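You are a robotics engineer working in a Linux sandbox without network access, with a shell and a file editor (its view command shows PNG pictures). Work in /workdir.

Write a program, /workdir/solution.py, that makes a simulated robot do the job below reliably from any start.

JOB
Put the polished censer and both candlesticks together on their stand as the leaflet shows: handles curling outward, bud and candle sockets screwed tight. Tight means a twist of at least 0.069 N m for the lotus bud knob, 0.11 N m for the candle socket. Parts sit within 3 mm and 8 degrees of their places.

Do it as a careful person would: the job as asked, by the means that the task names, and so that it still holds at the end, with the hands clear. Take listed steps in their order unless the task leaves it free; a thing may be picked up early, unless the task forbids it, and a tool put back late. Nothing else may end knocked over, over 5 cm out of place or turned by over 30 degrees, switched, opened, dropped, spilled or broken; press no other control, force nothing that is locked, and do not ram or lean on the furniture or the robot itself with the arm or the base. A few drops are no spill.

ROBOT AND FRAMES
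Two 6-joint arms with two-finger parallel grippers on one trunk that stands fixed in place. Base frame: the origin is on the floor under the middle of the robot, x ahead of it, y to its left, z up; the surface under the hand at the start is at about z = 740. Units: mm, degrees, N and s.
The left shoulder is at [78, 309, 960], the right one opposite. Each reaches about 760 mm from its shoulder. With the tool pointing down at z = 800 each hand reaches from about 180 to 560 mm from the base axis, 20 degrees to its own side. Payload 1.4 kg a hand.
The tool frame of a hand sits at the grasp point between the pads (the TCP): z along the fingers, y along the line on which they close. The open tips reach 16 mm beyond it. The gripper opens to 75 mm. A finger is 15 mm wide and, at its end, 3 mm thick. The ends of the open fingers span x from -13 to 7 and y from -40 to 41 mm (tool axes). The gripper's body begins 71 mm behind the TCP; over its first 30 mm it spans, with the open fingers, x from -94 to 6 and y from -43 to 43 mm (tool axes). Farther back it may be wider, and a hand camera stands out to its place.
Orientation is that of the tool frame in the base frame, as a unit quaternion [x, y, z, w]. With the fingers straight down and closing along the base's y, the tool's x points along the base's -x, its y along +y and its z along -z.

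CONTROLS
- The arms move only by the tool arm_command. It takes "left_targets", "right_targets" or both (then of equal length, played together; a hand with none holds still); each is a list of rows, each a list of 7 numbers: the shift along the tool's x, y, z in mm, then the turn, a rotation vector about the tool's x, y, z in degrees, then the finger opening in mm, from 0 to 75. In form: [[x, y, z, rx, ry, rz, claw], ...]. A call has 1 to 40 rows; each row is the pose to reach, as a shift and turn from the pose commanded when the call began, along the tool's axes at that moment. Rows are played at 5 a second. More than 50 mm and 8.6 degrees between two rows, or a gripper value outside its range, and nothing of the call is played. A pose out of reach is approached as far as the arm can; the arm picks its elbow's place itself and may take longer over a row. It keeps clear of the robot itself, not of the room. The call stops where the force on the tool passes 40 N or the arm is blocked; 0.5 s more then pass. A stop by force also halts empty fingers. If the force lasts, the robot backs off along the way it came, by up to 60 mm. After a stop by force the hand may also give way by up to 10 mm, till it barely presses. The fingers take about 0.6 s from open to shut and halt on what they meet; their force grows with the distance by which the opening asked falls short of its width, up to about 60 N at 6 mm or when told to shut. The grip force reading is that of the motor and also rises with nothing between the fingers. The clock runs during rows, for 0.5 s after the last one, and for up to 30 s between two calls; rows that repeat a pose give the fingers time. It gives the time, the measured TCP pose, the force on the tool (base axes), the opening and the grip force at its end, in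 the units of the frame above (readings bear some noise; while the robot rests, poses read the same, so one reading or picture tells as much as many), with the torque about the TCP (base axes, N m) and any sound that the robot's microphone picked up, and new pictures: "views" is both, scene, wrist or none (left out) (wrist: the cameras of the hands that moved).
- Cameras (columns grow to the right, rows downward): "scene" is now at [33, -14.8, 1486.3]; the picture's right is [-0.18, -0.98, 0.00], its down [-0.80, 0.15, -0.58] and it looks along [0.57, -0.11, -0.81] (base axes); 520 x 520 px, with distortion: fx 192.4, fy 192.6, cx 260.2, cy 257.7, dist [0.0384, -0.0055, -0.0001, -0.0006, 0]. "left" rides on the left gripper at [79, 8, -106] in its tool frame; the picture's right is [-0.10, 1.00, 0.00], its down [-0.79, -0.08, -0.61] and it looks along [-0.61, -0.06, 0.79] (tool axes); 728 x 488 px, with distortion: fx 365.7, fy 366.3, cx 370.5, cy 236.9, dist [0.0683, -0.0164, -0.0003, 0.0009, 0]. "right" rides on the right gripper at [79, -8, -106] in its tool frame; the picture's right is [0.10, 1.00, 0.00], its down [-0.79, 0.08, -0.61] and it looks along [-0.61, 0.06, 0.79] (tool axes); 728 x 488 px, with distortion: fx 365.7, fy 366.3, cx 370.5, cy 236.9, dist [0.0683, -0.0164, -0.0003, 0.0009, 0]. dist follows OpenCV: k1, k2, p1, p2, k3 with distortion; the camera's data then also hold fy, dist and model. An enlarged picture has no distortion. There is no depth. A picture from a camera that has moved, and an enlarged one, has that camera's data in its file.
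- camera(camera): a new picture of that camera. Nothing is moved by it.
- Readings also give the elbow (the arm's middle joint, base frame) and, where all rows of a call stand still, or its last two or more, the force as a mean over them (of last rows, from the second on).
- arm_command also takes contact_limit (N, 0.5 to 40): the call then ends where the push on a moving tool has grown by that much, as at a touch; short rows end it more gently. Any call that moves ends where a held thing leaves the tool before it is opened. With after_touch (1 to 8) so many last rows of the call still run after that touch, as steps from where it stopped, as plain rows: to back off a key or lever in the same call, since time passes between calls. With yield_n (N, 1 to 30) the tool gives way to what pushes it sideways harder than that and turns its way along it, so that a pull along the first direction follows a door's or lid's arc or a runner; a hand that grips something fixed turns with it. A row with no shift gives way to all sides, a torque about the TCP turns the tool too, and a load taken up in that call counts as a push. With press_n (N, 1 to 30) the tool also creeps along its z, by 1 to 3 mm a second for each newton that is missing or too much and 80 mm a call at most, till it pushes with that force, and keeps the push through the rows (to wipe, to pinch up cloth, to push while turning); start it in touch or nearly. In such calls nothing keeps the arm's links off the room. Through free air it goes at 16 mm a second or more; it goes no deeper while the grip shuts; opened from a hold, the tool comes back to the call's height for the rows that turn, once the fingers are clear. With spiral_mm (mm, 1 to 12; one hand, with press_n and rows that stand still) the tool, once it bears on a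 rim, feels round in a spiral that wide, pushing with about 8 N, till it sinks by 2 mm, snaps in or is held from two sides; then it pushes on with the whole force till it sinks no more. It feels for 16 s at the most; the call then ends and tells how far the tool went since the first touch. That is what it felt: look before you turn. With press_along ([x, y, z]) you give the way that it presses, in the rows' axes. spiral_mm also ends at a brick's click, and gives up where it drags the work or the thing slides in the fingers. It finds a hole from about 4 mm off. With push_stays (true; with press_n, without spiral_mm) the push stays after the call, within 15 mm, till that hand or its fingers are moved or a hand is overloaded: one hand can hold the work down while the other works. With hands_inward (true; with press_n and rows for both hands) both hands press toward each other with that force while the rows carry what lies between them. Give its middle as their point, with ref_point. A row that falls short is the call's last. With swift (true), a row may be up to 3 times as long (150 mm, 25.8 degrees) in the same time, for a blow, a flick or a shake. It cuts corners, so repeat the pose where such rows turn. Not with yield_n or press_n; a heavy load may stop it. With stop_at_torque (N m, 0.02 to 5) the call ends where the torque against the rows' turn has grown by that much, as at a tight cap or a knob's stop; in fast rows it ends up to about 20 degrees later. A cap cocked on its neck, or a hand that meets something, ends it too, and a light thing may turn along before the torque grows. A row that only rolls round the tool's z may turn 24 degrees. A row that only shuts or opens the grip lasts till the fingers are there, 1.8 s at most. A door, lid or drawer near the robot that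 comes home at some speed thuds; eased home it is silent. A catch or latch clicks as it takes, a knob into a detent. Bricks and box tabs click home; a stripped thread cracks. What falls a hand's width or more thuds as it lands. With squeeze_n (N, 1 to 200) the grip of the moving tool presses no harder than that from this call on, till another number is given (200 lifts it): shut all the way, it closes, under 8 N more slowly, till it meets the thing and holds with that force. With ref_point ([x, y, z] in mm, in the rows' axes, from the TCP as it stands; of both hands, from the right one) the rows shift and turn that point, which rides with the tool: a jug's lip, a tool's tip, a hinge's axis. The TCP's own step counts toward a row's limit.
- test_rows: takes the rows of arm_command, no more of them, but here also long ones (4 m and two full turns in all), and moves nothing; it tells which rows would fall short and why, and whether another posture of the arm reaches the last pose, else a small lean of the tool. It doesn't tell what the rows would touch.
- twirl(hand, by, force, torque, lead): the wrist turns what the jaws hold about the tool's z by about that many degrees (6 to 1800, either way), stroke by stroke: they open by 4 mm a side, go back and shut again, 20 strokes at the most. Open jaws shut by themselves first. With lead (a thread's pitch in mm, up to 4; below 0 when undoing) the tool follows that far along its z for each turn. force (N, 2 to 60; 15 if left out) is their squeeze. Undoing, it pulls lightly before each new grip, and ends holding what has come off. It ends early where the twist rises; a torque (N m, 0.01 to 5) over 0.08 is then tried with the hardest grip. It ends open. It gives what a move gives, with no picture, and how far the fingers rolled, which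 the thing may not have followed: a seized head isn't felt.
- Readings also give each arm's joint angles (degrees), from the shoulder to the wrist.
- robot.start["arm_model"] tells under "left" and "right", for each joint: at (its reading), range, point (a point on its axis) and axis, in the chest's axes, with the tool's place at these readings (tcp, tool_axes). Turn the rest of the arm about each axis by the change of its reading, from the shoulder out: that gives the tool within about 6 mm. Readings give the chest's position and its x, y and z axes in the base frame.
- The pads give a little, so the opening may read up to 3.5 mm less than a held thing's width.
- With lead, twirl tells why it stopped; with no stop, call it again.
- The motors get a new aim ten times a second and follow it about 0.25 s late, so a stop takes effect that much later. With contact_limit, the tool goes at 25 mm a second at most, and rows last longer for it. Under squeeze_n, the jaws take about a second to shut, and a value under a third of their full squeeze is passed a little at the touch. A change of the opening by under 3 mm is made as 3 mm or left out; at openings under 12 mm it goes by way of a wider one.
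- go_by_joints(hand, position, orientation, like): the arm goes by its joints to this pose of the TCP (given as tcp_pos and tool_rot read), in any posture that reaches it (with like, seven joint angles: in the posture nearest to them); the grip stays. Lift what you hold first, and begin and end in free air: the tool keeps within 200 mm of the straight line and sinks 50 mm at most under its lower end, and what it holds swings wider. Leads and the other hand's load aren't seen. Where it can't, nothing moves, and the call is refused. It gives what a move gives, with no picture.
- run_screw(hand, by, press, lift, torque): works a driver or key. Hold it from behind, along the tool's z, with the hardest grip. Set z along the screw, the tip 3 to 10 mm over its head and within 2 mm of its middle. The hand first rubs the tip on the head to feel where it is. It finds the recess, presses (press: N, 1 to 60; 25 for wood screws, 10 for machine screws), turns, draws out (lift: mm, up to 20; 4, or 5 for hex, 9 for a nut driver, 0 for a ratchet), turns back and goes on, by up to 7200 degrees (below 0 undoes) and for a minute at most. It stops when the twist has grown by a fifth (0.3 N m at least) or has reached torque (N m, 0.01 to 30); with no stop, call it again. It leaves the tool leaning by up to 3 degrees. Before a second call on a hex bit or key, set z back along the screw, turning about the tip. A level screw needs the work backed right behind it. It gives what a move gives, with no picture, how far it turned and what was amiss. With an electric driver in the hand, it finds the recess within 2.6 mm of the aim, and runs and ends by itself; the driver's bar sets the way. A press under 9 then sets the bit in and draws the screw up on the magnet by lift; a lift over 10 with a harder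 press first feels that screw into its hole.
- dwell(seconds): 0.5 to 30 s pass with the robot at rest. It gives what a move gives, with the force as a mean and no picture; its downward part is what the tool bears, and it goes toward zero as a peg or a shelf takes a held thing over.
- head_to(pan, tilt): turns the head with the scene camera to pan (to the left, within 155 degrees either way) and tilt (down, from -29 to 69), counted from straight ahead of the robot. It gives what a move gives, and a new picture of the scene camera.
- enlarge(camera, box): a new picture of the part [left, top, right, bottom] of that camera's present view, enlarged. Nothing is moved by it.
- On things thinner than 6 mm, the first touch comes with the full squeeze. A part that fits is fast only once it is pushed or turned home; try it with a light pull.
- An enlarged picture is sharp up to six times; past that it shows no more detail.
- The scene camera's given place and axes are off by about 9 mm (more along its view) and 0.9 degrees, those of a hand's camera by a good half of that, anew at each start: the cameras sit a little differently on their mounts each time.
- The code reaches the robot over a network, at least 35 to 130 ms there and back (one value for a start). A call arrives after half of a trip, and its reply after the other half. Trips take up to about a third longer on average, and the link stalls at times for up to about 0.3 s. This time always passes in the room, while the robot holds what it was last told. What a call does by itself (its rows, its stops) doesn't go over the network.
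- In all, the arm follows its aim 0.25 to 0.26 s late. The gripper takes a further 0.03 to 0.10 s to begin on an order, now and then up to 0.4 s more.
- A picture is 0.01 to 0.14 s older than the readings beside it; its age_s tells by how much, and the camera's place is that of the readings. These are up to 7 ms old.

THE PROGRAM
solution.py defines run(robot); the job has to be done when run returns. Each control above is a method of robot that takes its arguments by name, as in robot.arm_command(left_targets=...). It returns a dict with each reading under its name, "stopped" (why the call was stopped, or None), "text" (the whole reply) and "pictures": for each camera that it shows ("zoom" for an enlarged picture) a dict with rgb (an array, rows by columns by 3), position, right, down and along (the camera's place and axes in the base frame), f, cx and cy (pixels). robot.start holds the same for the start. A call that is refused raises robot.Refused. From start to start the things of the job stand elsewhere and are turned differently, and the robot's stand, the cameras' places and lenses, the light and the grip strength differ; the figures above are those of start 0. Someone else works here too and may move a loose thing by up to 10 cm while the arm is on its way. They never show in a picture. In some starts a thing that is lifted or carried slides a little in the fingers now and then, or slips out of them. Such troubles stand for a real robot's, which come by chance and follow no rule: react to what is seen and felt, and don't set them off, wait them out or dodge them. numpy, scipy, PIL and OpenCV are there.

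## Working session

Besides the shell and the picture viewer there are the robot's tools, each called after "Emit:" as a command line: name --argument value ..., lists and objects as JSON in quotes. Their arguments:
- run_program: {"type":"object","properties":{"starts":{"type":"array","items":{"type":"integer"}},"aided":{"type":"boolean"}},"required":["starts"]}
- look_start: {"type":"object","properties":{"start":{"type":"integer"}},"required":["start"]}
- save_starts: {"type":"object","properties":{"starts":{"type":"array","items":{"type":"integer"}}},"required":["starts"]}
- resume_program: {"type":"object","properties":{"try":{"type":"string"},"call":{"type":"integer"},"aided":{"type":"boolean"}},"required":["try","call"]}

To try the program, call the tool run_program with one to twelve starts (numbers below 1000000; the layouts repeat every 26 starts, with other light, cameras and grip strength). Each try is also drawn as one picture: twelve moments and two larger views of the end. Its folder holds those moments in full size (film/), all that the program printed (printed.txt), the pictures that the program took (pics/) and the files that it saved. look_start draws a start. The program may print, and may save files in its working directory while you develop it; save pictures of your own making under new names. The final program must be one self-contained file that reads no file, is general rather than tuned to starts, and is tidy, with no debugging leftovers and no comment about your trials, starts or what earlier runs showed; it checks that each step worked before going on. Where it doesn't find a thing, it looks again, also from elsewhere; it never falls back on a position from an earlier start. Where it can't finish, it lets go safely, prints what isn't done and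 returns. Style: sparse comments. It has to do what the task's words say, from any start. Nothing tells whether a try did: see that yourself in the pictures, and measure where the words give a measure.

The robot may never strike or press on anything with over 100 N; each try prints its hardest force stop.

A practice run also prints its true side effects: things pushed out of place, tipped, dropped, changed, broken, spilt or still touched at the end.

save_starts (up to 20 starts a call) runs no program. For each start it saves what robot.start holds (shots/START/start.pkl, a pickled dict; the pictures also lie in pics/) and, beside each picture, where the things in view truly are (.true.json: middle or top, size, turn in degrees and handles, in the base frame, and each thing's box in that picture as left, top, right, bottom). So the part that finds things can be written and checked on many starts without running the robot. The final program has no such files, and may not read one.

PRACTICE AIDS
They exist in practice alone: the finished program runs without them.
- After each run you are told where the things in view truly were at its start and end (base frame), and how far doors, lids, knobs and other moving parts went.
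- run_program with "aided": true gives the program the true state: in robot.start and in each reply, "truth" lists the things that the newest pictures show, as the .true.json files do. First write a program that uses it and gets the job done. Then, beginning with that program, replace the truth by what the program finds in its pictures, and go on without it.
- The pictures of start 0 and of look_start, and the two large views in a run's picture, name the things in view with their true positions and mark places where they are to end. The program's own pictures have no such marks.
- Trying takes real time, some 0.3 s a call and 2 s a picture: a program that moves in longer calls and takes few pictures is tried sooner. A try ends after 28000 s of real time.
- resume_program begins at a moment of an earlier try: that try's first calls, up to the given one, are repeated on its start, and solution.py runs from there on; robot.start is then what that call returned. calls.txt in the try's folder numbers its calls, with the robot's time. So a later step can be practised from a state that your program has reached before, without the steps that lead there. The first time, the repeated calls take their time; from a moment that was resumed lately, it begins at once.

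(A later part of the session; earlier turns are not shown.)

```bash
cd /workdir && cat src/e_world.py
```

```text
# ---------------------------------------------------------------- the work place

def finger_hull():
    z = np.r_[16, 14:-51:-4.]
    back = np.interp(z, [-50, -38, -13, 14, 16], [-95, -59, -29, -9.1, -4.6])
    front, outer = (np.interp(z, FINGER[:, 0], FINGER[:, i]) for i in (2, 4))
    grow = .06 * (16 - z)
    sides = np.full_like(z, 3.5), np.maximum(outer + 2 + grow, 4)
    return np.concatenate([np.c_[x, y, z] for x in (back - grow, (back + front) / 2, front + grow) for y in sides])


def box_hull(*spans):
    X = np.stack(np.meshgrid(*[np.linspace(a, b, int((b - a) / 22) + 2) for a, b in spans]), -1).reshape(-1, 3)
    return X[((X == X.min(0)) | (X == X.max(0))).any(1)]


FINGER_HULL = finger_hull()
HAND_HULL = np.r_[box_hull((-97, 8), (-50, 50), (-101, -71)), box_hull((-84, -4), (-40, 40), (-210, -120)),
                  box_hull((62, 95), (-22, 22), (-122, -92)), box_hull((10, 50), (-15, 15), (-130, -110))]
# Balls that cover the hand with its fingers open: x, y, z, radius.
HAND_BALLS = np.array([(x, side * y, z, r) for side in (1, -1) for x, y, z, r in (
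    (0, 35, 11, 14), (-10, 36, -24, 26), (1, 57, -56, 13), (-87, 55, -61, 15), (-51, 32, -57, 37), (-44, 0, -134, 35),
    (-44, 0, -198, 35), (85, 8, -123, 22), (79, 8, -106, 21))])
# The robot's base plate overhangs the table.
PLATE = np.array([(x, y, 857) for x, y in ((166, 480), (166, -480), (60, -480), (60, 480))])
# How far a seated part may shift and turn, and the share of its offset by which it is drawn back to its seat.
PLAY = {'plinth': (.3, .6), 'bowl': (.5, 1.2), 'lid': (.4, 1), 'foot': (.45, 1), 'handle': (.6, 3)}
SETTLING = np.array([.4, .4, .4, .4, .4, .05])


def clear_of_robot(arm, q, room):
    """Whether the hand keeps off the base plate, the shoulders and the mast, truly and as the robot reckons."""
    x, y, z = np.moveaxis(apply(np.array([fk(arm.hand, q), arm.true(q)]), HAND_BALLS[:, :3]), -1, 0)
    plate = np.hypot(np.maximum(x - 160, 0), np.maximum(z - 860, 0))
    shoulder = norm([x - 60, abs(y) - 300, np.maximum(z - 1000, 0)], axis=0) - 62
    return (np.min([plate, shoulder, x - 10], 0) > HAND_BALLS[:, 3] + room).all((0, -1))


class Relief:
    """The height of whatever stands on the table."""
    CELL, CORNER, SIZE = 2, np.array([-200, -1000]), np.array([700, 1000])

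    def __init__(self, things):
        height = np.full(self.SIZE, TABLE, np.float32)
        for thing in things:
            X = apply(thing.T, thing.shape.skin)
            if thing.kind == 'leaflet':
                X = np.concatenate([X + d for d in product((-10, -6, 6, 10), (-10, -6, 6, 10), [10])])
            np.maximum.at(height, self.cells(X), X[:, 2])
        self.fine = cv2.dilate(height, np.ones((3, 3)))
        self.bare = cv2.erode(self.fine, np.ones((3, 3)))
        self.coarse = cv2.dilate(height, cv2.getStructuringElement(cv2.MORPH_ELLIPSE, (15, 15)))

    def cells(self, X):
        at = ((X[..., :2] - self.CORNER) / self.CELL).astype(np.int32).clip(0, self.SIZE - 1)
        return at[..., 0], at[..., 1]

    def above(self, X, height):
        return (X[..., 2] - height[self.cells(X)]).min(-1)

    def under_fingers(self, tools, gap, slack=False):
        X = FINGER_HULL + np.multiply.outer(gap, [[0, .5, 0]])
        return self.above(apply(tools, np.concatenate([X, X * [1, -1, 1]], -2)), self.bare if slack else self.fine)

    def under_hand(self, tools):
        return self.above(apply(tools, HAND_HULL), self.coarse)

    def under_open_hand(self, tools):
        return np.minimum(self.under_fingers(tools, 75), self.under_hand(tools))


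def parked(arm):
    return np.array([62. * arm.side, 0, 105, 70, 0, 0])


class Bench:
    """The things on the table, and the two arms that look at them and move among them."""

    def __init__(self, robot):
        self.robot, self.things, self.rng = robot, [], np.random.default_rng(0)
        self.arms = [Arm(robot, hand) for hand in SIDE]
        self.scene_error, self.top = None, None
        self.setbacks, self.lost_at = 0, np.array([450, 0, TABLE])

    def all(self, kind):
        return [t for t in self.things if t.kind == kind]

    def relief(self, without=()):
        return Relief([t for t in self.things if t not in without and all(t is not a.held for a in self.arms)])

    def on_top(self, X, border):
        return all(cv2.pointPolygonTest(self.top, (float(x), float(y)), True) > border for x, y in X[:, :2])

    def carry(self, thing, T):
        """Puts a thing at T, together with all that rests on it."""
        change = T @ inv(thing.T)
        for other in self.things:
            if thing in other.chain():
                other.T = change @ other.T

    def settle(self):
        """Draws each seated part back toward its seat, so that the errors of fits do not add up."""
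        for thing in sorted(self.things, key=lambda t: len(t.chain())):
            if thing.base:
                self.carry(thing, nudge(thing.T, SETTLING * between(thing.T, thing.base.T @ thing.place)))

    def missing(self, *kinds):
        return [kind for kind in kinds if len(self.all(kind)) < NEEDED[kind]]

    def forget(self, thing):
        self.lost_at = thing.centre
        self.things = [t for t in self.things if thing not in t.chain()]

    # ------------------------------------------------------------ moving

    def other(self, arm):
        return self.arms[arm is self.arms[0]]

    def travel(self, arm, goal):
        """Goes to these joint angles over everything on the table."""
        self.park(self.other(arm))
        self.swing(arm, goal)

    def swing(self, arm, goal):
        relief = self.relief()
        X = FINGER_HULL + [0, arm.gap / 2, 0]
        X = np.r_[X, X * [1, -1, 1], HAND_HULL]
        if arm.held:
            X = np.r_[X, apply(arm.grip, arm.held.shape.rough)]
        # A foot may slide down by the length of its rod.
        room = 60 if arm.held and arm.held.kind == 'foot' else 22
        near = norm(between(arm.tool, arm.true(goal)) * [1, 1, 0, 2, 2, 2]) < 25
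        for level in range(760, 1200, 15):
            via = []
            for q in arm.q, goal:
                rise = max(0, level - apply(arm.true(q), X)[:, 2].min())
                high = arm.solve(shift(z=rise) @ arm.true(q))
                if margin(high) < 0 or high[2] < min(q[2], 30) - .1:
                    high = (q + np.array([0, -1, 0, 1, 0, 0]) * rise / 7).clip(LO + 2, HI - 2)
                via.append(high)
            path = np.linspace(*via, 60)
            if near or (relief.above(apply(arm.true(path), X), relief.coarse).min() > room
                        and (level > 880 or clear_of_robot(arm, path, 0).all())):
                break
        corners = np.array([arm.q, *via, goal])
        steps = between(arm.true(corners[:-1]), arm.true(corners[1:]))
        effort = np.max([norm(steps[:, :3], axis=1) / 32, norm(steps[:, 3:], axis=1) / 6.5,
                         abs(np.diff(corners, axis=0)).max(1) / 6.5], 0) * [1.6, 1, 1.6] + 1e-3
        at = np.r_[0, np.cumsum(effort)]
        n = int(at[-1]) + 4
        pace = np.cumsum(np.minimum(np.minimum(np.arange(n) + 1, n - np.arange(n)), 4) ** 1.5)
        arm.follow(np.array([np.interp(pace / pace[-1] * at[-1], at, joint) for joint in corners.T]).T)
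        arm.sync()

    def slide(self, arm, T, step=8):
        """Moves the tool along a straight line, slowing down at its end."""
        start = arm.tool
        d = between(start, T)
        n = int(max(norm(d[:3]), 2 * norm(d[3:])) / step * 1.5) + 2
        path = arm.solve(np.array([nudge(start, d * u) for u in 1 - np.linspace(1, 0, n + 1)[1:] ** 1.6]))
        if margin(path).min() < 0:
            raise Trouble(f'the {arm.hand} arm cannot reach that far')
        arm.follow(path)

    def withdraw(self, arm, rise):
        if margin(arm.solve(shift(z=np.linspace(0, rise, 6)) @ arm.tool)).min() > .5:
            self.slide(arm, shift(z=rise) @ arm.tool, 12)
        else:
            up = np.array([0, -1, 0, 1, 0, 0]) * rise / 7
            arm.follow(np.linspace(arm.q, (arm.q + up).clip(LO + 1, HI - 1), int(rise / 10) + 3)[1:])

    def park(self, *arms):
        for arm in arms:
            if norm(arm.q - parked(arm)) > 10:
                self.swing(arm, parked(arm))

    # ------------------------------------------------------------ looking

    def zoom(self, camera, box):
        return self.robot.enlarge(camera=camera, box=[int(v) for v in box])['pictures']['zoom']

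    def scene_view(self):
        whole = View(self.robot.head_to(pan=0, tilt=55)['pictures']['scene'])
        u = whole.project(np.array([(x, y, TABLE) for x in (170, 930) for y in (-620, 620)]))
        lo, hi = np.maximum(u.min(0), 0), np.minimum(u.max(0), whole.size)
        cuts = [np.linspace(a, b, int((b - a) / whole.f / .5) + 2) for a, b in zip(lo, hi)]
        tiles = [np.clip([x0 - 3, y0 - 3, x1 + 3, y1 + 3], 0, 520)
                 for (x0, x1), (y0, y1) in product(*[zip(c, c[1:]) for c in cuts])]
        view = View(stitch([self.zoom('scene', tile) for tile in tiles]))
        plate_outline = view.project(PLATE).astype(np.int32)
        view.valid &= cv2.fillConvexPoly(np.ones(view.valid.shape, np.uint8), plate_outline, 0) > 0
        return view

    def survey(self):
        """Checks the known things with the scene camera and looks for the missing ones."""
        self.park(*self.arms)
        self.settle()
        view = self.scene_view()
        given = view.T
        if self.scene_error is None:
            self.things = find(view, [])
            cov, scatter = spread([6, 6, 9, .9, .9, .9]), 15
        else:
            view.T, cov, scatter = given @ self.scene_error, spread([2, 2, 2, .2, .2, .2]), 2
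        known = [t for t in self.things if t.kind != 'leaflet']
        for thing in known:
            thing.cov = None if thing.base else level_cov(scatter, 3)
        fit(view, known, self.all('leaflet'), cov, (8, 4, 3, 3))
        self.scene_error = inv(given) @ view.T
        for thing in known:
            if thing.home and thing.base:
                self.inspect(view, thing)
            elif thing.seen > 30 and not present(thing):
                self.follow_up(view, thing)
        self.things += find(view, self.things)
        blue = cv2.morphologyEx(view.mask('table'), cv2.MORPH_OPEN, np.ones((25, 25)))
        corners = [view.on_level(u, TABLE)[:2] for u in cv2.convexHull(cv2.findNonZero(blue))[:, 0]]
        self.top = np.array(corners, np.float32)

    def inspect(self, view, thing):
        """Checks that the uppermost part of a stack is still there, and fully down."""
        free = Body(thing.shape, thing.T, spread([.4, .4, 3, 2, 2, 2]))
        fit(view, [free], [t for t in self.things if t is not thing], reach=(10, 6, 3, 2))
        note('inspect', thing.kind, round(thing.seen), thing.score, thing.contrast, free.score, between(thing.T, free.T).round(1))
        if thing.seen > 100 and not any(t.base is thing for t in self.things):
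            if not present(free, .25):
                self.forget(thing)
            elif (free.T - thing.T)[2, 3] > 2.8 and free.score > thing.score + .1:
                thing.sit(thing.base, inv(thing.base.T) @ free.T)

    def follow_up(self, view, thing):
        """Forgets a thing that has gone, unless it is found nearby with its load."""
        group = [t for t in self.things if thing in t.chain()]
        others = [t for t in self.things if t not in group]
        if len(group) > 1:
            d = search(view, group, others, level_cov(45, 12), thing.centre, self.rng)
            self.carry(thing, nudge(thing.T, d, thing.centre))
            thing.cov = level_cov(5, 3)
            fit(view, group, others, reach=(10, 5, 3))
        if not present(thing):
            self.forget(thing)

    def look(self, arm, sought=None):
        """Takes a picture and fits the camera and the things to it; the sought thing may be farther off."""
        T, cov = arm.camera()
        view = View(self.robot.camera(camera=arm.hand)['pictures'][arm.hand], T)
        hand, far_hand = arm.bodies(), self.other(arm).bodies()
        things = [t for t in self.things if t not in hand + far_hand and t.kind != 'leaflet']
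        self.settle()
        for thing in things:
            thing.score = thing.seen = thing.contrast = 0
        things = [t for t in things if len(outline(view, t, [], 20, view.f * .1).u)]
        view.trusted = False
        if not things:
            return view
        ahead = np.array([T[:3, 3] + 200 * T[:3, 2]])
        J = pixel_rates(view, Outline(ahead[[0, 0]], None, np.eye(2), None, None), T[:3, 3])
        if np.sqrt(np.diag(J @ cov @ J.T).max()) > view.f / 70:
            view.T = nudge(T, -search(view, things, hand, cov, T[:3, 3], self.rng))
        before = {t: t.T for t in things}
        for thing in things:
            thing.cov = level_cov(*PLAY.get(thing.kind, (.25, 1)) if thing.base else (1.3, 1.2))
        for body in hand:
            body.T = view.T @ inv(T) @ body.T
        if sought in things and not sought.base:
            sought.cov = level_cov(2.5, 8 if tilt(sought.T) > 30 else 2)
            others = [t for t in things + hand if t is not sought]
            d = search(view, [sought], others, sought.cov, sought.centre, self.rng)
            sought.T = nudge(sought.T, d, sought.centre)
        cov = fit(view, things, hand + far_hand + self.all('leaflet'), cov, (14, 8, 4, 2.5, 2))
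        view.trusted = sum(t.seen * (t.score + .25 * t.contrast - .47) for t in things) > 20
        for thing in things:
            if not (view.trusted and (thing.base or present(thing))):
                thing.T = before[thing]
        if view.trusted:
            arm.learn(view.T, cov[:6, :6])
        view.T = arm.tool @ arm.mount
        return view

    def fit_held(self, arm, view, reach, guesses, cov):
        """The held thing as the picture shows it, starting from each of these guesses."""
        thing, tool, pivot = arm.held, arm.tool, np.eye(6)
        pivot[:3, 3:] = np.radians(np.cross(apply(tool, arm.grip[:3, 3]) - apply(tool, PAD), np.eye(3)))
        bodies = [Body(thing.shape, T, pivot @ cov @ pivot.T) for T in guesses]
        for body in bodies:
            fit(view, [body], [t for t in self.things + arm.bodies() if t is not thing], reach=reach)
        return max(bodies, key=lambda b: b.worth)

    def look_at_held(self, arm, view):
        """Fits the held thing to the picture of its own hand; it may have slid in the fingers."""
        tool, turning = arm.tool, arm.held.kind != 'handle'
        reach = np.array([14, 8, 4, 2, 1]) * (view.f / view.local(arm.held.centre)[2] / 2.6) ** .5 + 1
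        guesses = slides(arm, turning)
        best = self.fit_held(arm, view, reach, guesses[:1], spread((.9, .4, .9, 1, 1.5, 1), tool))
        sliding = spread((1, .4, 1, 1.5, 4 if turning else 1, 1.5), tool) + spread((0, 0, 3, 0, 0, 0))
        slid = self.fit_held(arm, view, reach, guesses[:1 if best.score > .5 + .1 * turning else None], sliding)
        note('fits', best.worth, best.score, between(arm.gripped, inv(tool) @ best.T).round(1), slid.worth, slid.score, between(arm.gripped, inv(tool) @ slid.T).round(1))
        if slid.seen > 110 and slid.worth > 1.25 * max(best.worth, 0) + 12:
            best, arm.gripped = slid, inv(tool) @ slid.T
        arm.held.T, arm.grip = best.T, inv(tool) @ best.T
        return best.score > .3 or best.seen < 110

    def viewpoint(self, arm, seat, doubt):
        """Joint angles from which the other hand's camera does most to settle the doubt about the held part's place."""
        helper, relief, held = self.other(arm), self.relief(), arm.tool @ arm.grip
        mouth = apply(seat.pose, np.array([0, 0, seat.depth + 3]))
        samples = self.rng.uniform((0, 17, 220, -80, -30, 10), (360, 52, 540, 80, 30, 26), (12000, 6))
        way, height, far, roll, aside, up = samples.T
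        eyes = shift(*mouth) @ rz(way) @ ry(height) @ shift(-far) @ ry(90) @ rz(90 + roll) @ ry(aside) @ rx(-up)
        tools, eyes = eyes @ inv(helper.mount), eyes[:, :3, 3]
        q, left = helper.solve(tools), inv(inv(doubt) + sight_info(eyes - mouth))
        cost = 6 * np.sqrt(left[:, 0, 0] + left[:, 1, 1]) + (15 / margin(q)) ** 2 + (15 / height) ** 2 + far / 400
        ok = np.flatnonzero(margin(q) > 4)
        ok = ok[clear_of_robot(helper, q[ok], 15) & (relief.under_open_hand(tools[ok]) > 35)]
        marks = [mouth, *apply(held, np.array([(0, 0, 3), (0, 0, 13)]))]
        for body, X in product(set(self.things + arm.bodies()) - {arm.held}, marks):
            ok = ok[~body.shape.hides(body.T, eyes[ok], X)]
        seating = arm.solve(shift(*(seat.pose - held)[:3, 3]) @ arm.tool)
        busy = skeleton(arm.hand, np.array([arm.q, seating]))[:, None, None]
        for i in ok[np.argsort(cost[ok])]:
            path = np.linspace([helper.q, parked(helper)], q[i], 9)[1:].reshape(-1, 6)
            if (norm(skeleton(helper.hand, path)[:, :, None] - busy, axis=-1) > GIRTH + GIRTH[:, None]).all():
                note('viewpoint', helper.hand, len(ok), wrap(way[i] - yaw(arm.tool) - 90, 180), height[i], far[i], q[i].round(), np.sqrt(np.diag(left[i])))
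                return q[i]
        return None

    def watch(self, arm, seat):
        """Measures the held part against its seat with the other hand's camera, from two sides if it can."""
        helper, doubt, watching = self.other(arm), spread((2, 1, 2, 0, 0, 0), arm.tool)[:3, :3], False
        for _ in range(2):
            q = self.viewpoint(arm, seat, doubt)
            if q is not None:
                helper.opening, poses = 75, [t.T for t in self.things]
                self.swing(helper, q)
                trusted = self.look(helper).trusted
                for thing, T in zip(self.things, poses):
                    thing.T = T
                if watching := trusted and self.look_across(arm, seat, doubt):
                    doubt = inv(inv(doubt) + sight_info((helper.tool @ helper.mount - arm.held.T)[:3, 3]))
        return watching

    def look_across(self, arm, seat, doubt=np.eye(3)):
        """Corrects the held part's place by how it stands to its seat in the other hand's enlarged picture."""
        helper, held = self.other(arm), arm.tool @ arm.grip
        T, hands = helper.tool @ helper.mount, arm.bodies() + helper.bodies()
        x, y, z = apply(inv(T), apply(held, np.array([0, 0, 10])))
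        centre, half = (370, 237) + 366 * np.array([x, y]) / z, 366 * 65 / z
        box = np.r_[centre - half, centre + half].clip(0, (728, 488) * 2)
        view = View(self.zoom(helper.hand, box), T)
        reach = np.array([4, 2.4, 1.2, .6, .4]) * view.f / z
        stack = [t for t in self.things if t is not arm.held and seat.base in t.chain()]
        for thing in stack:
            thing.cov = None
        fit(view, stack, hands, spread((1.5, 1.5, .5, .1, .1, .1), T), reach)
        mouth = seat.base.shape.around(apply(seat.T, np.array([0, 0, seat.depth])), arm.held.shape.hi[1] + 12)
        mouth, coarse, found = Body(mouth, seat.base.T), view.T, []
        for x, y in product((-1.6, 0, 1.6), repeat=2):
            view.T = coarse @ shift(x, y)
            fit(view, [mouth], stack + hands, spread((1, 1, .1, .01, .01, .01), T), reach[2:])
            found.append((mouth.score - .02 * norm((view.T - coarse)[:3, 3]), view.T))
        score, view.T = max(found, key=lambda pair: pair[0])
        if score < .35:
            view.T = coarse
        info = sight_info((view.T - held)[:3, 3])
        cov = block_diag(18 * info / info.trace() + np.eye(3) / 1e3, spread((0, 0, 0, .7, 2.5, .7), arm.tool)[3:, 3:])
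        best = self.fit_held(arm, view, reach, [held], cov)
        if best.score < .45:
            best = self.fit_held(arm, view, reach, [held, *slides(arm, True)], cov)
        d = between(held, best.T)
        d[:3] = inv(inv(doubt) + info) @ info @ d[:3]
        note('across', seat.base.score, score, best.score, round(best.seen), between(T, coarse)[:3].round(1), between(coarse, view.T)[:3].round(1), 'd', (d.reshape(2, 3) @ held[:3, :3]).ravel().round(1), across=(view, stack + [best], arm))
        if sound := (score > .35 or seat.base.score > .2) and best.score > .35:
            arm.grip = inv(arm.tool) @ nudge(held, d)
        return sound

    def calibrate(self, arm):
        """Looks at the table from several postures till the arm's errors are known."""
        centre = np.median([t.centre for t in self.things], 0) - ROOT[arm.hand][:3, 3]
        toward, mounted, good = np.degrees(np.arctan2(centre[1], centre[0])), False, 0
        relief = self.relief()
        for swing, reach, height, heading, lean in ((0, 240, 940, 0, 0), (12, 330, 910, -35, 8), (-8, 330, 900, 40, 8),
                                                    (5, 400, 890, 0, 22), (25, 260, 920, -20, 0),
                                                    (-20, 260, 930, 20, -5), (0, 200, 980, 0, -8)):
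            T = shift(*ROOT[arm.hand][:2, 3]) @ rz(toward + swing * arm.side) @ shift(reach, 0, height)
            T = T @ rz(heading * arm.side) @ ry(180 - lean)
            if margin(arm.solve(T)) > 2 and relief.under_open_hand(T) > 40:
                self.travel(arm, arm.solve(T))
                if not mounted:
                    mounted = arm.fit_mount(self.zoom(arm.hand, (170, 130, 560, 390)))
                good += mounted and self.look(arm).trusted
                if good == 4:
                    break
        if good < 2:
            raise Trouble(f'the {arm.hand} arm could not be calibrated')

    def hunt(self, kind):
        """Looks over the table with the hands' cameras till no thing of this kind is missing."""
        spots = sorted(product((300, 470, 640), range(-400, 401, 200)), key=lambda spot: norm(spot - self.lost_at[:2]))
        for i, (x, y) in enumerate([self.lost_at[:2]] * 4 + spots):
            arm = self.arms[i % 2 if i < 4 else int(y < 0)]
            toward, relief = np.degrees(np.arctan2(y - 300 * arm.side, x - 60)), self.relief()
            for lean, far in product((-25, -10, 5, 20)[::1 if i < 2 else -1], (290, 350)):
                camera = rz(toward + self.rng.uniform(-40, 40)) @ ry(180 - lean) @ arm.mount
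                T = shift(x, y, TABLE) @ shift(*-camera[:3, 3]) @ camera @ shift(0, .25 * far, -far) @ inv(arm.mount)
                q = arm.solve(T)
                if margin(q) > 4 and clear_of_robot(arm, q, 15) and relief.under_open_hand(T) > 40:
                    arm.opening = 75
                    self.travel(arm, q)
                    self.things += find(self.look(arm), self.things, arm.bodies())
                    break
            if not self.missing(kind):
                return
        raise Trouble(f'a {kind} cannot be found')


def sight_info(sight):
    """What a picture tells about the place of a point that lies so far, and that way, from its camera."""
    way = unit(sight)
    return (np.eye(3) - way[..., None] * way[..., None, :]) * (1500 / norm(sight, axis=-1)[..., None, None]) ** 2


def slipped(x, z, pitch):
    """A change of a thing's place between the pads."""
    return shift(*PAD + (x, 0, z)) @ ry(pitch) @ shift(*-PAD)


def slides(arm, turning):
    """Poses that the held part may have taken by sinking and turning between the pads, or lying nearer or farther."""
    tool, poses = arm.tool, []
    pad = apply(tool, PAD)
    top = apply(tool @ arm.gripped, arm.held.shape.corners)[:, 2].max()
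    for sunk, pitch in product(np.arange(0, max(top - pad[2], 11), 5), (0, -10, 10) if turning else [0]):
        poses.append(shift(z=-sunk) @ tool @ slipped(0, 0, pitch) @ arm.gripped)
    sight = unit(pad - apply(tool, arm.mount[:3, 3]))
    poses += [shift(*depth * sight) @ poses[0] for depth in (-7, 7) if turning]
    # A handle that is held by its tapering edges may move along them.
    return poses + [poses[0] @ shift(z=along) for along in (-7, -3.5, 3.5, 7) if not turning and arm.gap > 9]


def present(thing, bar=None):
    """Whether the last fit found the thing; the ribbed bud has the weakest outline."""
    return thing.score + .5 * thing.contrast > (bar or (.45 if thing.kind == 'bud' else .55))
```

```bash
cd /workdir && cat dev/replay.py; head -30 runs/067_start74/calls.txt | cut -c1-220; cat runs/067_start74/pics/021_left.json; cat src/d_arm.py | head -150
```

```text
from st import *
import json,glob
from PIL import Image
def pic(f):
    d=json.load(open(f[:-4]+'.json'));d['rgb']=np.array(Image.open(f).convert('RGB'));return d
class R:
    def __init__(s,files): s.files=list(files)
    def head_to(s,**k): return dict(pictures=dict(scene=pic(s.files.pop(0))))
    def enlarge(s,**k): return dict(pictures=dict(zoom=pic(s.files.pop(0))))
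def survey(B,run,k):
    """replays the k-th survey of a run"""
    fs=sorted(glob.glob(f'/workdir/runs/{run}/pics/*.png'),key=lambda f:int(f.split('/')[-1].split('_')[0]))
    i=[i for i,f in enumerate(fs) if 'scene' in f][1:][k]
    B.robot=R(fs[i:]);B.park=lambda *a:None
    return B.survey()
1 0.8 s go_by_joints
2 1.6 s go_by_joints
3 4.8 s arm_command
4 5.6 s go_by_joints
5 9.2 s arm_command
6 10.0 s go_by_joints
7 11.3 s head_to
8 11.4 s enlarge
9 11.5 s enlarge
10 11.7 s enlarge
11 11.8 s enlarge
12 11.9 s enlarge
13 12.0 s enlarge
14 12.1 s enlarge
15 12.2 s enlarge
16 23.7 s arm_command
17 24.5 s go_by_joints
18 24.6 s enlarge
19 25.0 s camera
20 28.0 s arm_command
21 28.8 s go_by_joints
22 28.9 s camera
23 32.9 s arm_command
24 33.7 s go_by_joints
25 33.8 s camera
26 36.5 s arm_command
27 37.3 s go_by_joints
28 37.4 s camera
29 42.5 s arm_command
30 43.4 s go_by_joints
{"position": [166.7, 183.3, 1044.8], "right": [0.8308, 0.5565, 0.005], "down": [0.4393, -0.6613, 0.6081], "along": [0.3418, -0.503, -0.7938], "f": 365.7, "cx": 370.5, "cy": 236.9, "fy": 366.3, "dist": [0.0683, -0.0164, -0.0003, 0.0009, 0], "model": "radial", "age_s": 0.038}# ---------------------------------------------------------------- arms

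# Joints: azimuth, shoulder, elbow, wrist pitch, wrist yaw, roll.
LO, HI = np.array([-148, -88, 2, -88, -88, -118]), np.array([148, 118, 175, 88, 88, 118])
STIFFNESS = np.radians([80, 80, 80, 10, 10, 10])
# Friction as degrees of lag: without load, and for each N m that the joint bears.
FRICTION, LOAD_FRICTION = np.array([.55, .28, .2, .53, .7, .62]), np.array([0, .154, .137, .38, .73, .7])
BACKLASH = .19
MASS = dict(stand=.5, plinth=.2, bowl=.26, lid=.08, bud=.02, handle=.02, foot=.155, stem=.06, dish=.05, socket=.03)
UPPER, FORE, KINK, WRIST = 264, 252.25, 13.76, 74
TCP, PAD = shift(44, 0, 166.3), np.array([-2.5, 0, 9])
ROOT = {hand: shift(60, 300 * side, 960) for hand, side in SIDE.items()}
WANDER = np.array([.7, .7, .7, .2, .2, .2])
GIRTH = np.array([95, 95, 90, 90, 90, 100, 100, 75, 75])


def fk(hand, q):
    q = np.moveaxis(q, -1, 0)
    arm = ROOT[hand] @ rz(q[0]) @ shift(20) @ ry(q[1]) @ shift(z=UPPER) @ ry(q[2] - KINK) @ shift(z=FORE)
    return arm @ ry(q[3] + KINK) @ shift(z=WRIST) @ rx(q[4]) @ rz(q[5]) @ TCP


def ik(hand, T):
    """Joint angles for tool poses; NaN where they are out of reach."""
    T = inv(ROOT[hand]) @ T @ inv(TCP)
    x, y, z = np.moveaxis(T[..., :3, 3], -1, 0)
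    azimuth = np.arctan2(y, x)
    M = rz(-np.degrees(azimuth)) @ T
    pitch = np.arctan2(M[..., 0, 2], M[..., 2, 2]) % (2 * np.pi)
    r, z = np.hypot(x, y) - 20 - WRIST * np.sin(pitch), z - WRIST * np.cos(pitch)
    c = (r * r + z * z - UPPER ** 2 - FORE ** 2) / (2 * UPPER * FORE)
    bend = np.arccos(np.where(abs(c) < 1, c, np.nan))
    shoulder = np.arctan2(r, z) - np.arctan2(FORE * np.sin(bend), UPPER + FORE * c)
    elbow = bend + np.radians(KINK)
    return np.degrees(np.stack([azimuth, shoulder, elbow, pitch - shoulder - elbow,
                                -np.arcsin(M[..., 1, 2].clip(-1, 1)), np.arctan2(M[..., 1, 0], M[..., 1, 1])], -1))


def skeleton(hand, q):
    """The centres of balls, as wide as GIRTH, that cover the arm and the hand."""
    T, q = fk(hand, q), np.moveaxis(q, -1, 0)
    fore = ROOT[hand] @ rz(q[0]) @ shift(20) @ ry(q[1]) @ shift(z=UPPER)
    return np.concatenate([apply(fore, np.array([(0, 0, -UPPER / 2)])),
                           apply(fore @ ry(q[2] - KINK), np.linspace(0, (0, 0, FORE), 4)),
                           apply(T, np.array([(-44, 0, -166), (-44, 0, -90), (0, 0, 0), (70, 0, -106)]))], -2)


def margin(q):
    return np.nan_to_num(np.minimum(q - LO, HI - q).min(-1), nan=-99)


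def rates(function, x):
    """Derivatives of a pose, as nudges."""
    return between(function(x), np.array([function(x + d) for d in np.eye(len(x)) * .01])).T * 100


class Arm:
    """One arm with its friction, its sag and what the pictures have shown about its errors."""

    def __init__(self, robot, hand):
        self.robot, self.hand, self.side = robot, hand, SIDE[hand]
        self.read(robot.start)
        self.aim, self.opening = self.q, 75
        self.held = self.grip = self.gripped = None
        s = self.side
        axes = np.array([[-.0995 * s, .995, 0], [-.79, -.079 * s, -.608], [-.605, -.0605 * s, .794]])
        self.mount = pose([79, 8 * s, -106], Rotation.from_matrix(axes.T))
        # Offsets of the joints, of the arm's root and, for the present posture only, of the tool.
        self.errors, self.learnt_at = np.zeros(18), self.q
        self.cov = np.diag(np.r_[1.5, 1, 1, 4, 3, 3, 20, 14, 7, .6, .8, .8, WANDER] ** 2)

    def read(self, reply):
        a, s = reply[f'{self.hand}_joint angles'], -self.side
        q = np.array([s * a[0], a[1], a[3], a[4], s * (a[5] - 90), s * a[6]])
        J = rates(lambda x: fk(self.hand, x), q)[:3]
        miss = reply[f'{self.hand}_tcp_pos'] - fk(self.hand, q)[:3, 3]
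        self.q = q + J.T @ np.linalg.solve(J @ J.T + 2 * np.eye(3), miss)
        self.gap, self.reply = reply[f'{self.hand}_finger_gap'], reply

    def moved(self, reply, aims):
        """Reads the reply to a move. Small turns of the azimuth's motor are lost in its gear's play."""
        azimuth = self.q[0]
        self.read(reply)
        if abs(aims[:, 0] - azimuth).max() > .45:
            azimuth = self.q[0] - .9 * BACKLASH * np.tanh(4 * (aims[-1, 0] - self.q[0]))
        self.q[0], self.aim = np.clip(azimuth, self.q[0] - BACKLASH, self.q[0] + BACKLASH), aims[-1]

    def true(self, q, errors=None):
        e = self.errors if errors is None else errors
        root = nudge(np.eye(4), e[6:12], ROOT[self.hand][:3, 3])
        return root @ fk(self.hand, q + e[:6]) @ nudge(np.eye(4), e[12:])

    def solve(self, T):
        e = self.errors
        root = nudge(np.eye(4), e[6:12], ROOT[self.hand][:3, 3])
        return ik(self.hand, inv(root) @ T @ inv(nudge(np.eye(4), e[12:]))) - e[:6]

    @property
    def tool(self):
        return self.true(self.q)

    def bodies(self):
        """The hand and what it holds."""
        T = self.tool
        hand = [Body(PALM_SHAPE, T)] + [Body(S, T @ shift(y=s * self.gap / 2)) for s, S in FINGER_SHAPES.items()]
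        if self.held:
            self.held.T = T @ self.grip
            hand.append(self.held)
        return hand

    def camera(self):
        """The expected pose of the hand's camera, and its covariance."""
        kept = np.r_[np.ones(12), np.full(6, np.exp(-norm(self.q - self.learnt_at) / 25))]
        self.cov = self.cov * np.outer(kept, kept) + np.diag((1 - (kept * .98) ** 2) * np.r_[np.zeros(12), WANDER] ** 2)
        self.errors, self.learnt_at = self.errors * kept, self.q
        self.H = rates(lambda e: self.true(self.q, e) @ self.mount, self.errors)
        return self.tool @ self.mount, self.H @ self.cov @ self.H.T

    def learn(self, T, cov):
        """Takes over the camera's pose and covariance from a fit."""
        expected = self.H @ self.cov @ self.H.T
        gain = self.cov @ self.H.T @ inv(expected)
        for _ in range(3):
            self.errors = self.errors + gain @ between(self.tool @ self.mount, T)
        self.cov = self.cov - gain @ (expected - cov) @ gain.T

    def fit_mount(self, picture):
        """Finds the camera's place on the hand from the outline of the open fingers."""
        view, found = View(picture), []
        fingers = [Body(Shape([finger_loft(s, self.gap)[1:]], None, step=.8, cell=1, crease=180), np.eye(4))
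                   for s in (1, -1)]
        root = Body(Shape([slab([(55, 100, -110), (55, 100, -40)], -42)], None, step=20, cell=1), np.eye(4))
        for x, y in product((-7, 0, 7), repeat=2):
            view.T = self.mount @ shift(x, y)
            fit(view, fingers, [root], spread([4.5] * 3 + [.3] * 3), np.array([18, 10, 6, 4, 2.5, 2]) * view.f / 365)
            found.append((min(f.score for f in fingers), view.T))
        score, T = max(found, key=lambda pair: pair[0])
        if score > .5:
            self.mount = T
        return score > .5

    def drag(self, q):
        """By how much a command has to allow for weight, and for friction."""
        near = np.asarray(q)[..., None, :] + np.vstack([np.zeros(6), np.eye(6) * .1])
        T, upper, fore = fk(self.hand, near), np.radians(near[..., 1]), np.radians(near[..., 1] + near[..., 2] - KINK)
        own = T[..., 2, :] @ (-44, 0, -110, 1) + 391 * np.cos(upper) + 128 * np.cos(fore)
        load = own * 0
        if self.held:
            load = MASS[self.held.kind] * T[..., 2, :] @ self.grip @ (0, 0, min(self.held.shape.mid[2], 28), 1)
        own, load = ((e[..., 1:] - e[..., :1]) * .00981 / np.radians(.1) for e in (own, load))
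```

```bash
cd /workdir && cat build.py dev/hooks.py dev/st.py; ls dev; cat dev/x9.py 2>/dev/null
```

```text
import glob,sys,re
def source(): return '\n\n'.join(open(f).read() for f in sorted(glob.glob('/workdir/src/*.py')))
if __name__=='__main__':
    s=source();open('/workdir/dev/sol.py','w').write(s)
    if sys.argv[1:]==['final']: open('/workdir/solution.py','w').write(re.sub(r'(?m)^ *note\(.*\n','',s))
    elif sys.argv[1:]: open('/workdir/solution.py','w').write(s+'\n\n'+open('/workdir/dev/hooks.py').read()+'\n\n'+open(f'/workdir/dev/{sys.argv[1]}.py').read())
# ---- dev hooks
import sys,pickle,time,os
sys.path.insert(0,'/workdir/dev')
from PIL import Image
np.set_printoptions(precision=2,suppress=True,linewidth=200)
class _Rec:
    def __init__(s,robot): s._r=robot;s.start=robot.start;s.Refused=robot.Refused;s.n=0;s.last=robot.start;s.truth=robot.start.get('truth');s.t=0
    def __getattr__(s,name):
        def f(**k):
            r=getattr(s._r,name)(**k);s.n+=1;s.last=r;s.t=r.get('time',s.t)
            if r.get('truth'): s.truth=r['truth']
            for l in r['text'].split('\n'):
                if any(w in l.lower() for w in('sound','heard','click','thud','crack','short','slid')): note('TEXT',l[:200])
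            return r
        return f
_R=None;_log=open('log.txt','w',buffering=1)
_homes=[1]
def note(*a,across=None):
    if across: _overlay(across[0],across[1],[b for b in across[2].bodies() if b is not across[2].held],f'a{_R.n:04d}.jpg');pickle.dump(dict(rgb=across[0].rgb,f=across[0].f,c=across[0].c,T=across[0].T,bodies=[(getattr(b,'kind','handle'),b.T) for b in across[1]],tool=across[2].tool,gap=across[2].gap),open(f'across{_R.n:04d}.pkl','wb'))
    if isinstance(a[0],Bench):
        n=sum(t.home for t in a[0].things)
        if n!=_homes[0] or not os.path.exists('state_1.pkl'): _homes[0]=n;save_state(a[0],n)
        return
    print(f'[{_R.n} {_R.t:.0f}s c{time.process_time():.0f}]',*[f'{x:.2f}' if isinstance(x,float) else x for x in a],file=_log)
def _kind(t): return {'knob':'bud'}.get(t['name'].split()[-1],t['name'].split()[-1])
def truth_of(kind): return [(t['centre'],t['yaw'],t['tilt']) for t in _R.truth or () if _kind(t)==kind]
def _overlay(view,bodies,others,name):
    im=view.rgb.copy()
    for b in bodies:
        l=outline(view,b,[*bodies,*others],1500)
        for p in l.u[::2]: cv2.circle(im,tuple(int(v) for v in np.round(p*16)),7,(255,0,255),-1,cv2.LINE_AA,4)
    Image.fromarray(im).save(name,quality=90)
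_look=Bench.look
def _look2(self,arm,focus=None):
    T0=arm.tool;v=_look(self,arm,focus);seen=[t for t in self.things if t.seen>0 and t is not arm.held and t.kind!='leaflet']
    note('look',arm.hand,v.trusted,'d',between(T0,arm.tool).round(1),' '.join(f'{t.kind[:4]}{t.score:.2f}/{t.contrast:.1f}' for t in seen if t.seen>150))
    _overlay(v,seen,arm.bodies(),f'o{_R.n:04d}.jpg')
    return v
Bench.look=_look2
_held=Bench.look_at_held
def _offset(t):
    c=[x for x in _R.truth or () if _kind(x)==t.kind]
    if not c: return None,None
    x=min(c,key=lambda x:norm(t.centre-x['centre']));return t.centre-x['centre'],x['tilt']
def _held2(self,arm,v):
    g=arm.gripped;t=arm.held
    keep=(dict(rgb=v.rgb,f=v.f,c=v.c,T=v.T,things=[(t.kind,t.T) for t in self.things if t is not arm.held],kind=t.kind,tool=arm.tool,q=arm.q,gap=arm.gap,grip=arm.gripped,hand=arm.hand,truth=_R.truth))
    ok=_held(self,arm,v)
    if g is not arm.gripped or not ok: pickle.dump(keep,open(f'held{_R.n:04d}.pkl','wb'))
    d,tl=_offset(t);ref=[o for o in (_offset(x)[0] for x in self.things if x is not t and x.seen>100 and x.kind!='leaflet' and x.score>.45) if o is not None]
    err=((d-np.median(ref,0))@arm.tool[:3,:3]).round(1) if d is not None and ref else None
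    note('held',t.kind,'SLID' if g is not arm.gripped else '',f'gap {arm.gap} err(tool axes)',err,'tilt',round(float(tilt(t.T))),tl)
    _overlay(v,[x for x in self.things if (x.seen>0 or x is t) and x.kind!='leaflet'],arm.bodies()[:3],f'o{_R.n:04d}.jpg')
    return ok
Bench.look_at_held=_held2
def record(robot):
    global _R
    _R=_Rec(robot);return _R
def save_state(bench,name):
    ts=bench.things
    d=dict(n=_R.n,things=[(t.kind,t.T,ts.index(t.base) if t.base else None,{k:v for k,v in vars(t).items() if k in('home','turned','twists','lifts','place')}) for t in ts],
           arms=[{k:(ts.index(v) if isinstance(v,Thing) else v) for k,v in vars(a).items() if k not in('robot','reply')} for a in bench.arms],
           bench={k:v for k,v in vars(bench).items() if k not in('robot','things','arms')})
    pickle.dump(d,open(f'state_{name}.pkl','wb'));note('STATE',name)
def load_state(robot,path):
    d=pickle.load(open(path,'rb'));_R.n=d['n'];b=Bench.__new__(Bench);vars(b).update(d['bench']);b.robot=robot;vars(b).setdefault('tows',0);vars(b).setdefault('block_place',None)
    b.things=[Thing(k,T) for k,T,_,_ in d['things']]
    for t,(_,_,i,x) in zip(b.things,d['things']): t.base=None if i is None else b.things[i];vars(t).update(x)
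    b.arms=[]
    for x in d['arms']:
        a=Arm.__new__(Arm);vars(a).update(x);a.robot=robot;a.held=None if a.held is None else b.things[a.held];b.arms.append(a)
    return b
_play=Arm.play;_pl=open('plays.pkl','wb')
def _play2(self,aims,*a,**k):
    q0,a0=self.q,self.aim
    try: _play(self,aims,*a,**k)
    finally:
        pickle.dump(dict(n=_R.n,hand=self.hand,q0=q0,a0=a0,aims=np.array(aims),q=self.q,held=self.held and self.held.kind,grip=self.grip,by=[sys._getframe(i).f_code.co_name for i in(1,2,3)],tag=getattr(self,'tag',None),force=self.reply[self.hand+'_force'],torque=self.reply[self.hand+'_torque'],gap=self.gap),_pl);_pl.flush()
Arm.play=_play2

_sv=Bench.scene_view;_last=[None]
def _sv2(self):
    _last[0]=_sv(self);return _last[0]
Bench.scene_view=_sv2
_survey=Bench.survey
def _survey2(self,*a,**k):
    before=list(self.things);_survey(self,*a,**k);v=_last[0];_overlay(v,self.things,[],f's{_R.n:04d}.jpg')
    note('survey gone',[(t.kind,round(t.score,2),round(t.contrast,2)) for t in before if t not in self.things],'new',[t.kind[:4] for t in self.things if t not in before],'missing',list((NEEDED-Counter(t.kind for t in self.things)).elements()))
    return v
Bench.survey=_survey2

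_run=run
def run(robot): _run(record(robot))
import sys;sys.path.insert(0,'/workdir/dev')
from sol import *
import sol,pickle,time,os
np.set_printoptions(precision=2,suppress=True,linewidth=200)
sol.note=lambda *a,**k:None
def load(path):
    d=pickle.load(open(path,'rb'));b=Bench.__new__(Bench);vars(b).update(d['bench']);b.robot=None;vars(b).setdefault('tows',0);vars(b).setdefault('block_place',None)
    b.things=[Thing(k,T) for k,T,_,_ in d['things']]
    for t,(_,_,i,x) in zip(b.things,d['things']): t.base=None if i is None else b.things[i];vars(t).update(x)
    for t in b.things:
        if t.base and not hasattr(t,'place'): t.place=inv(t.base.T)@t.T
    b.arms=[]
    for x in d['arms']:
        a=Arm.__new__(Arm);vars(a).update(x);a.held=None if a.held is None else b.things[a.held];b.arms.append(a)
    return b
__pycache__
ac.py
armfit.py
armfit2.py
armfit3.py
ba.out
ba.py
calcams.pkl
calcams.py
campose.py
cams.pkl
chaos.json
chk.py
dbg.py
ed.py
final_v1.py
final_v2.py
finger.json
fingerfit.py
geom.json
hand.py
hooks.py
ideal.py
ins.py
kin.py
layouts.py
leaf7.pkl
lg.sh
lint.py
models.py
mosaic.py
mosaics.pkl
plays.py
plot.py
replay.py
show.py
sol.py
src_before_drag
src_before_tidy
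src_tow
st.py
survey_fit.py
swaps.pkl
t_22.py
t_28.py
t_48.py
t_7.py
t_7b.py
t_7c.py
t_7d.py
t_across.py
t_back.py
t_back2.py
t_body.py
t_c.py
t_cal.py
t_cliff.py
t_d.py
t_drift.py
t_drift2.py
t_ear.py
t_ear2.py
t_fall.py
t_fall2.py
t_fall3.py
t_far.py
t_find.py
t_flat.py
t_fr.py
t_fr2.py
t_h.py
t_held.py
t_held2.py
t_hv.py
t_hv2.py
t_hv3.py
t_hv4.py
t_hyst.py
t_kind.py
t_leaf.py
t_leaf2.py
t_leaf3.py
t_lie.py
t_lie2.py
t_low.py
t_mask.py
t_meet.py
t_peg.py
t_pl.py
t_plate.py
t_plate2.py
t_plate3.py
t_plate4.py
t_plate5.py
t_probe.py
t_prop.py
t_reach.py
t_reh.py
t_route.py
t_s2.py
t_seats.py
t_slip.py
t_stable.py
t_stand.py
t_swap.py
t_swap2.py
t_vp.py
t_watch.py
twists.py
views.pkl
vis.py
x1.py
x10.py
x2.py
x3.py
x4.py
x5.py
x6.py
x7.py
x8.py
x9.py
x9_flat.py
def run(robot):
    robot=record(robot);B=Bench(robot)
    for arm in B.arms: arm.sync()
    B.survey()
    for arm in B.arms: B.calibrate(arm)
    B.survey()
    good=list(B.things);n=0
    alike=dict(lid=['dish'],dish=['lid','foot'],bud=['socket'],socket=['bud'],foot=['lid'],stem=[],plinth=[],bowl=[])
    for t in [t for t in loose_parts(B) if t.kind in alike]:
        for kind in [t.kind]+alike[t.kind]:
            x=t
            if kind!=t.kind:
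                R=t.T.copy();R[:3,3]=0;x=Thing(kind,resting(kind,shift(*t.centre)@R@shift(*-SHAPES[kind].mid)))
            B.things=[x if y is t else y for y in good]
            try:
                m=route(B,x,None,near(B.all('stand')[0].T))
                if np.isinf(m.cost): note('no route',kind);continue
                arm=m.arm;arm.opening=float(opened(m.width))
                B.travel(arm,arm.solve(shift(z=headroom(kind,x.T))@x.T@m.tool))
                v=B.look(arm,x);note('TEST',t.kind,'as',kind,v.trusted,present(x),round(x.seen))
                pickle.dump(dict(rgb=v.rgb,f=v.f,c=v.c,T=v.T,valid=v.valid,things=[(y.kind,y.T,y.score,y.contrast,y.base and B.things.index(y.base)) for y in B.things],i=B.things.index(x),hand=[(b.T) for b in arm.bodies()],truth=t.kind),open(f'kind{n}.pkl','wb'));n+=1
                confirm_kind(B,arm,x,v)
            except Trouble as e: note('TROUBLE',e)
    B.things=good;B.park(*B.arms)
```

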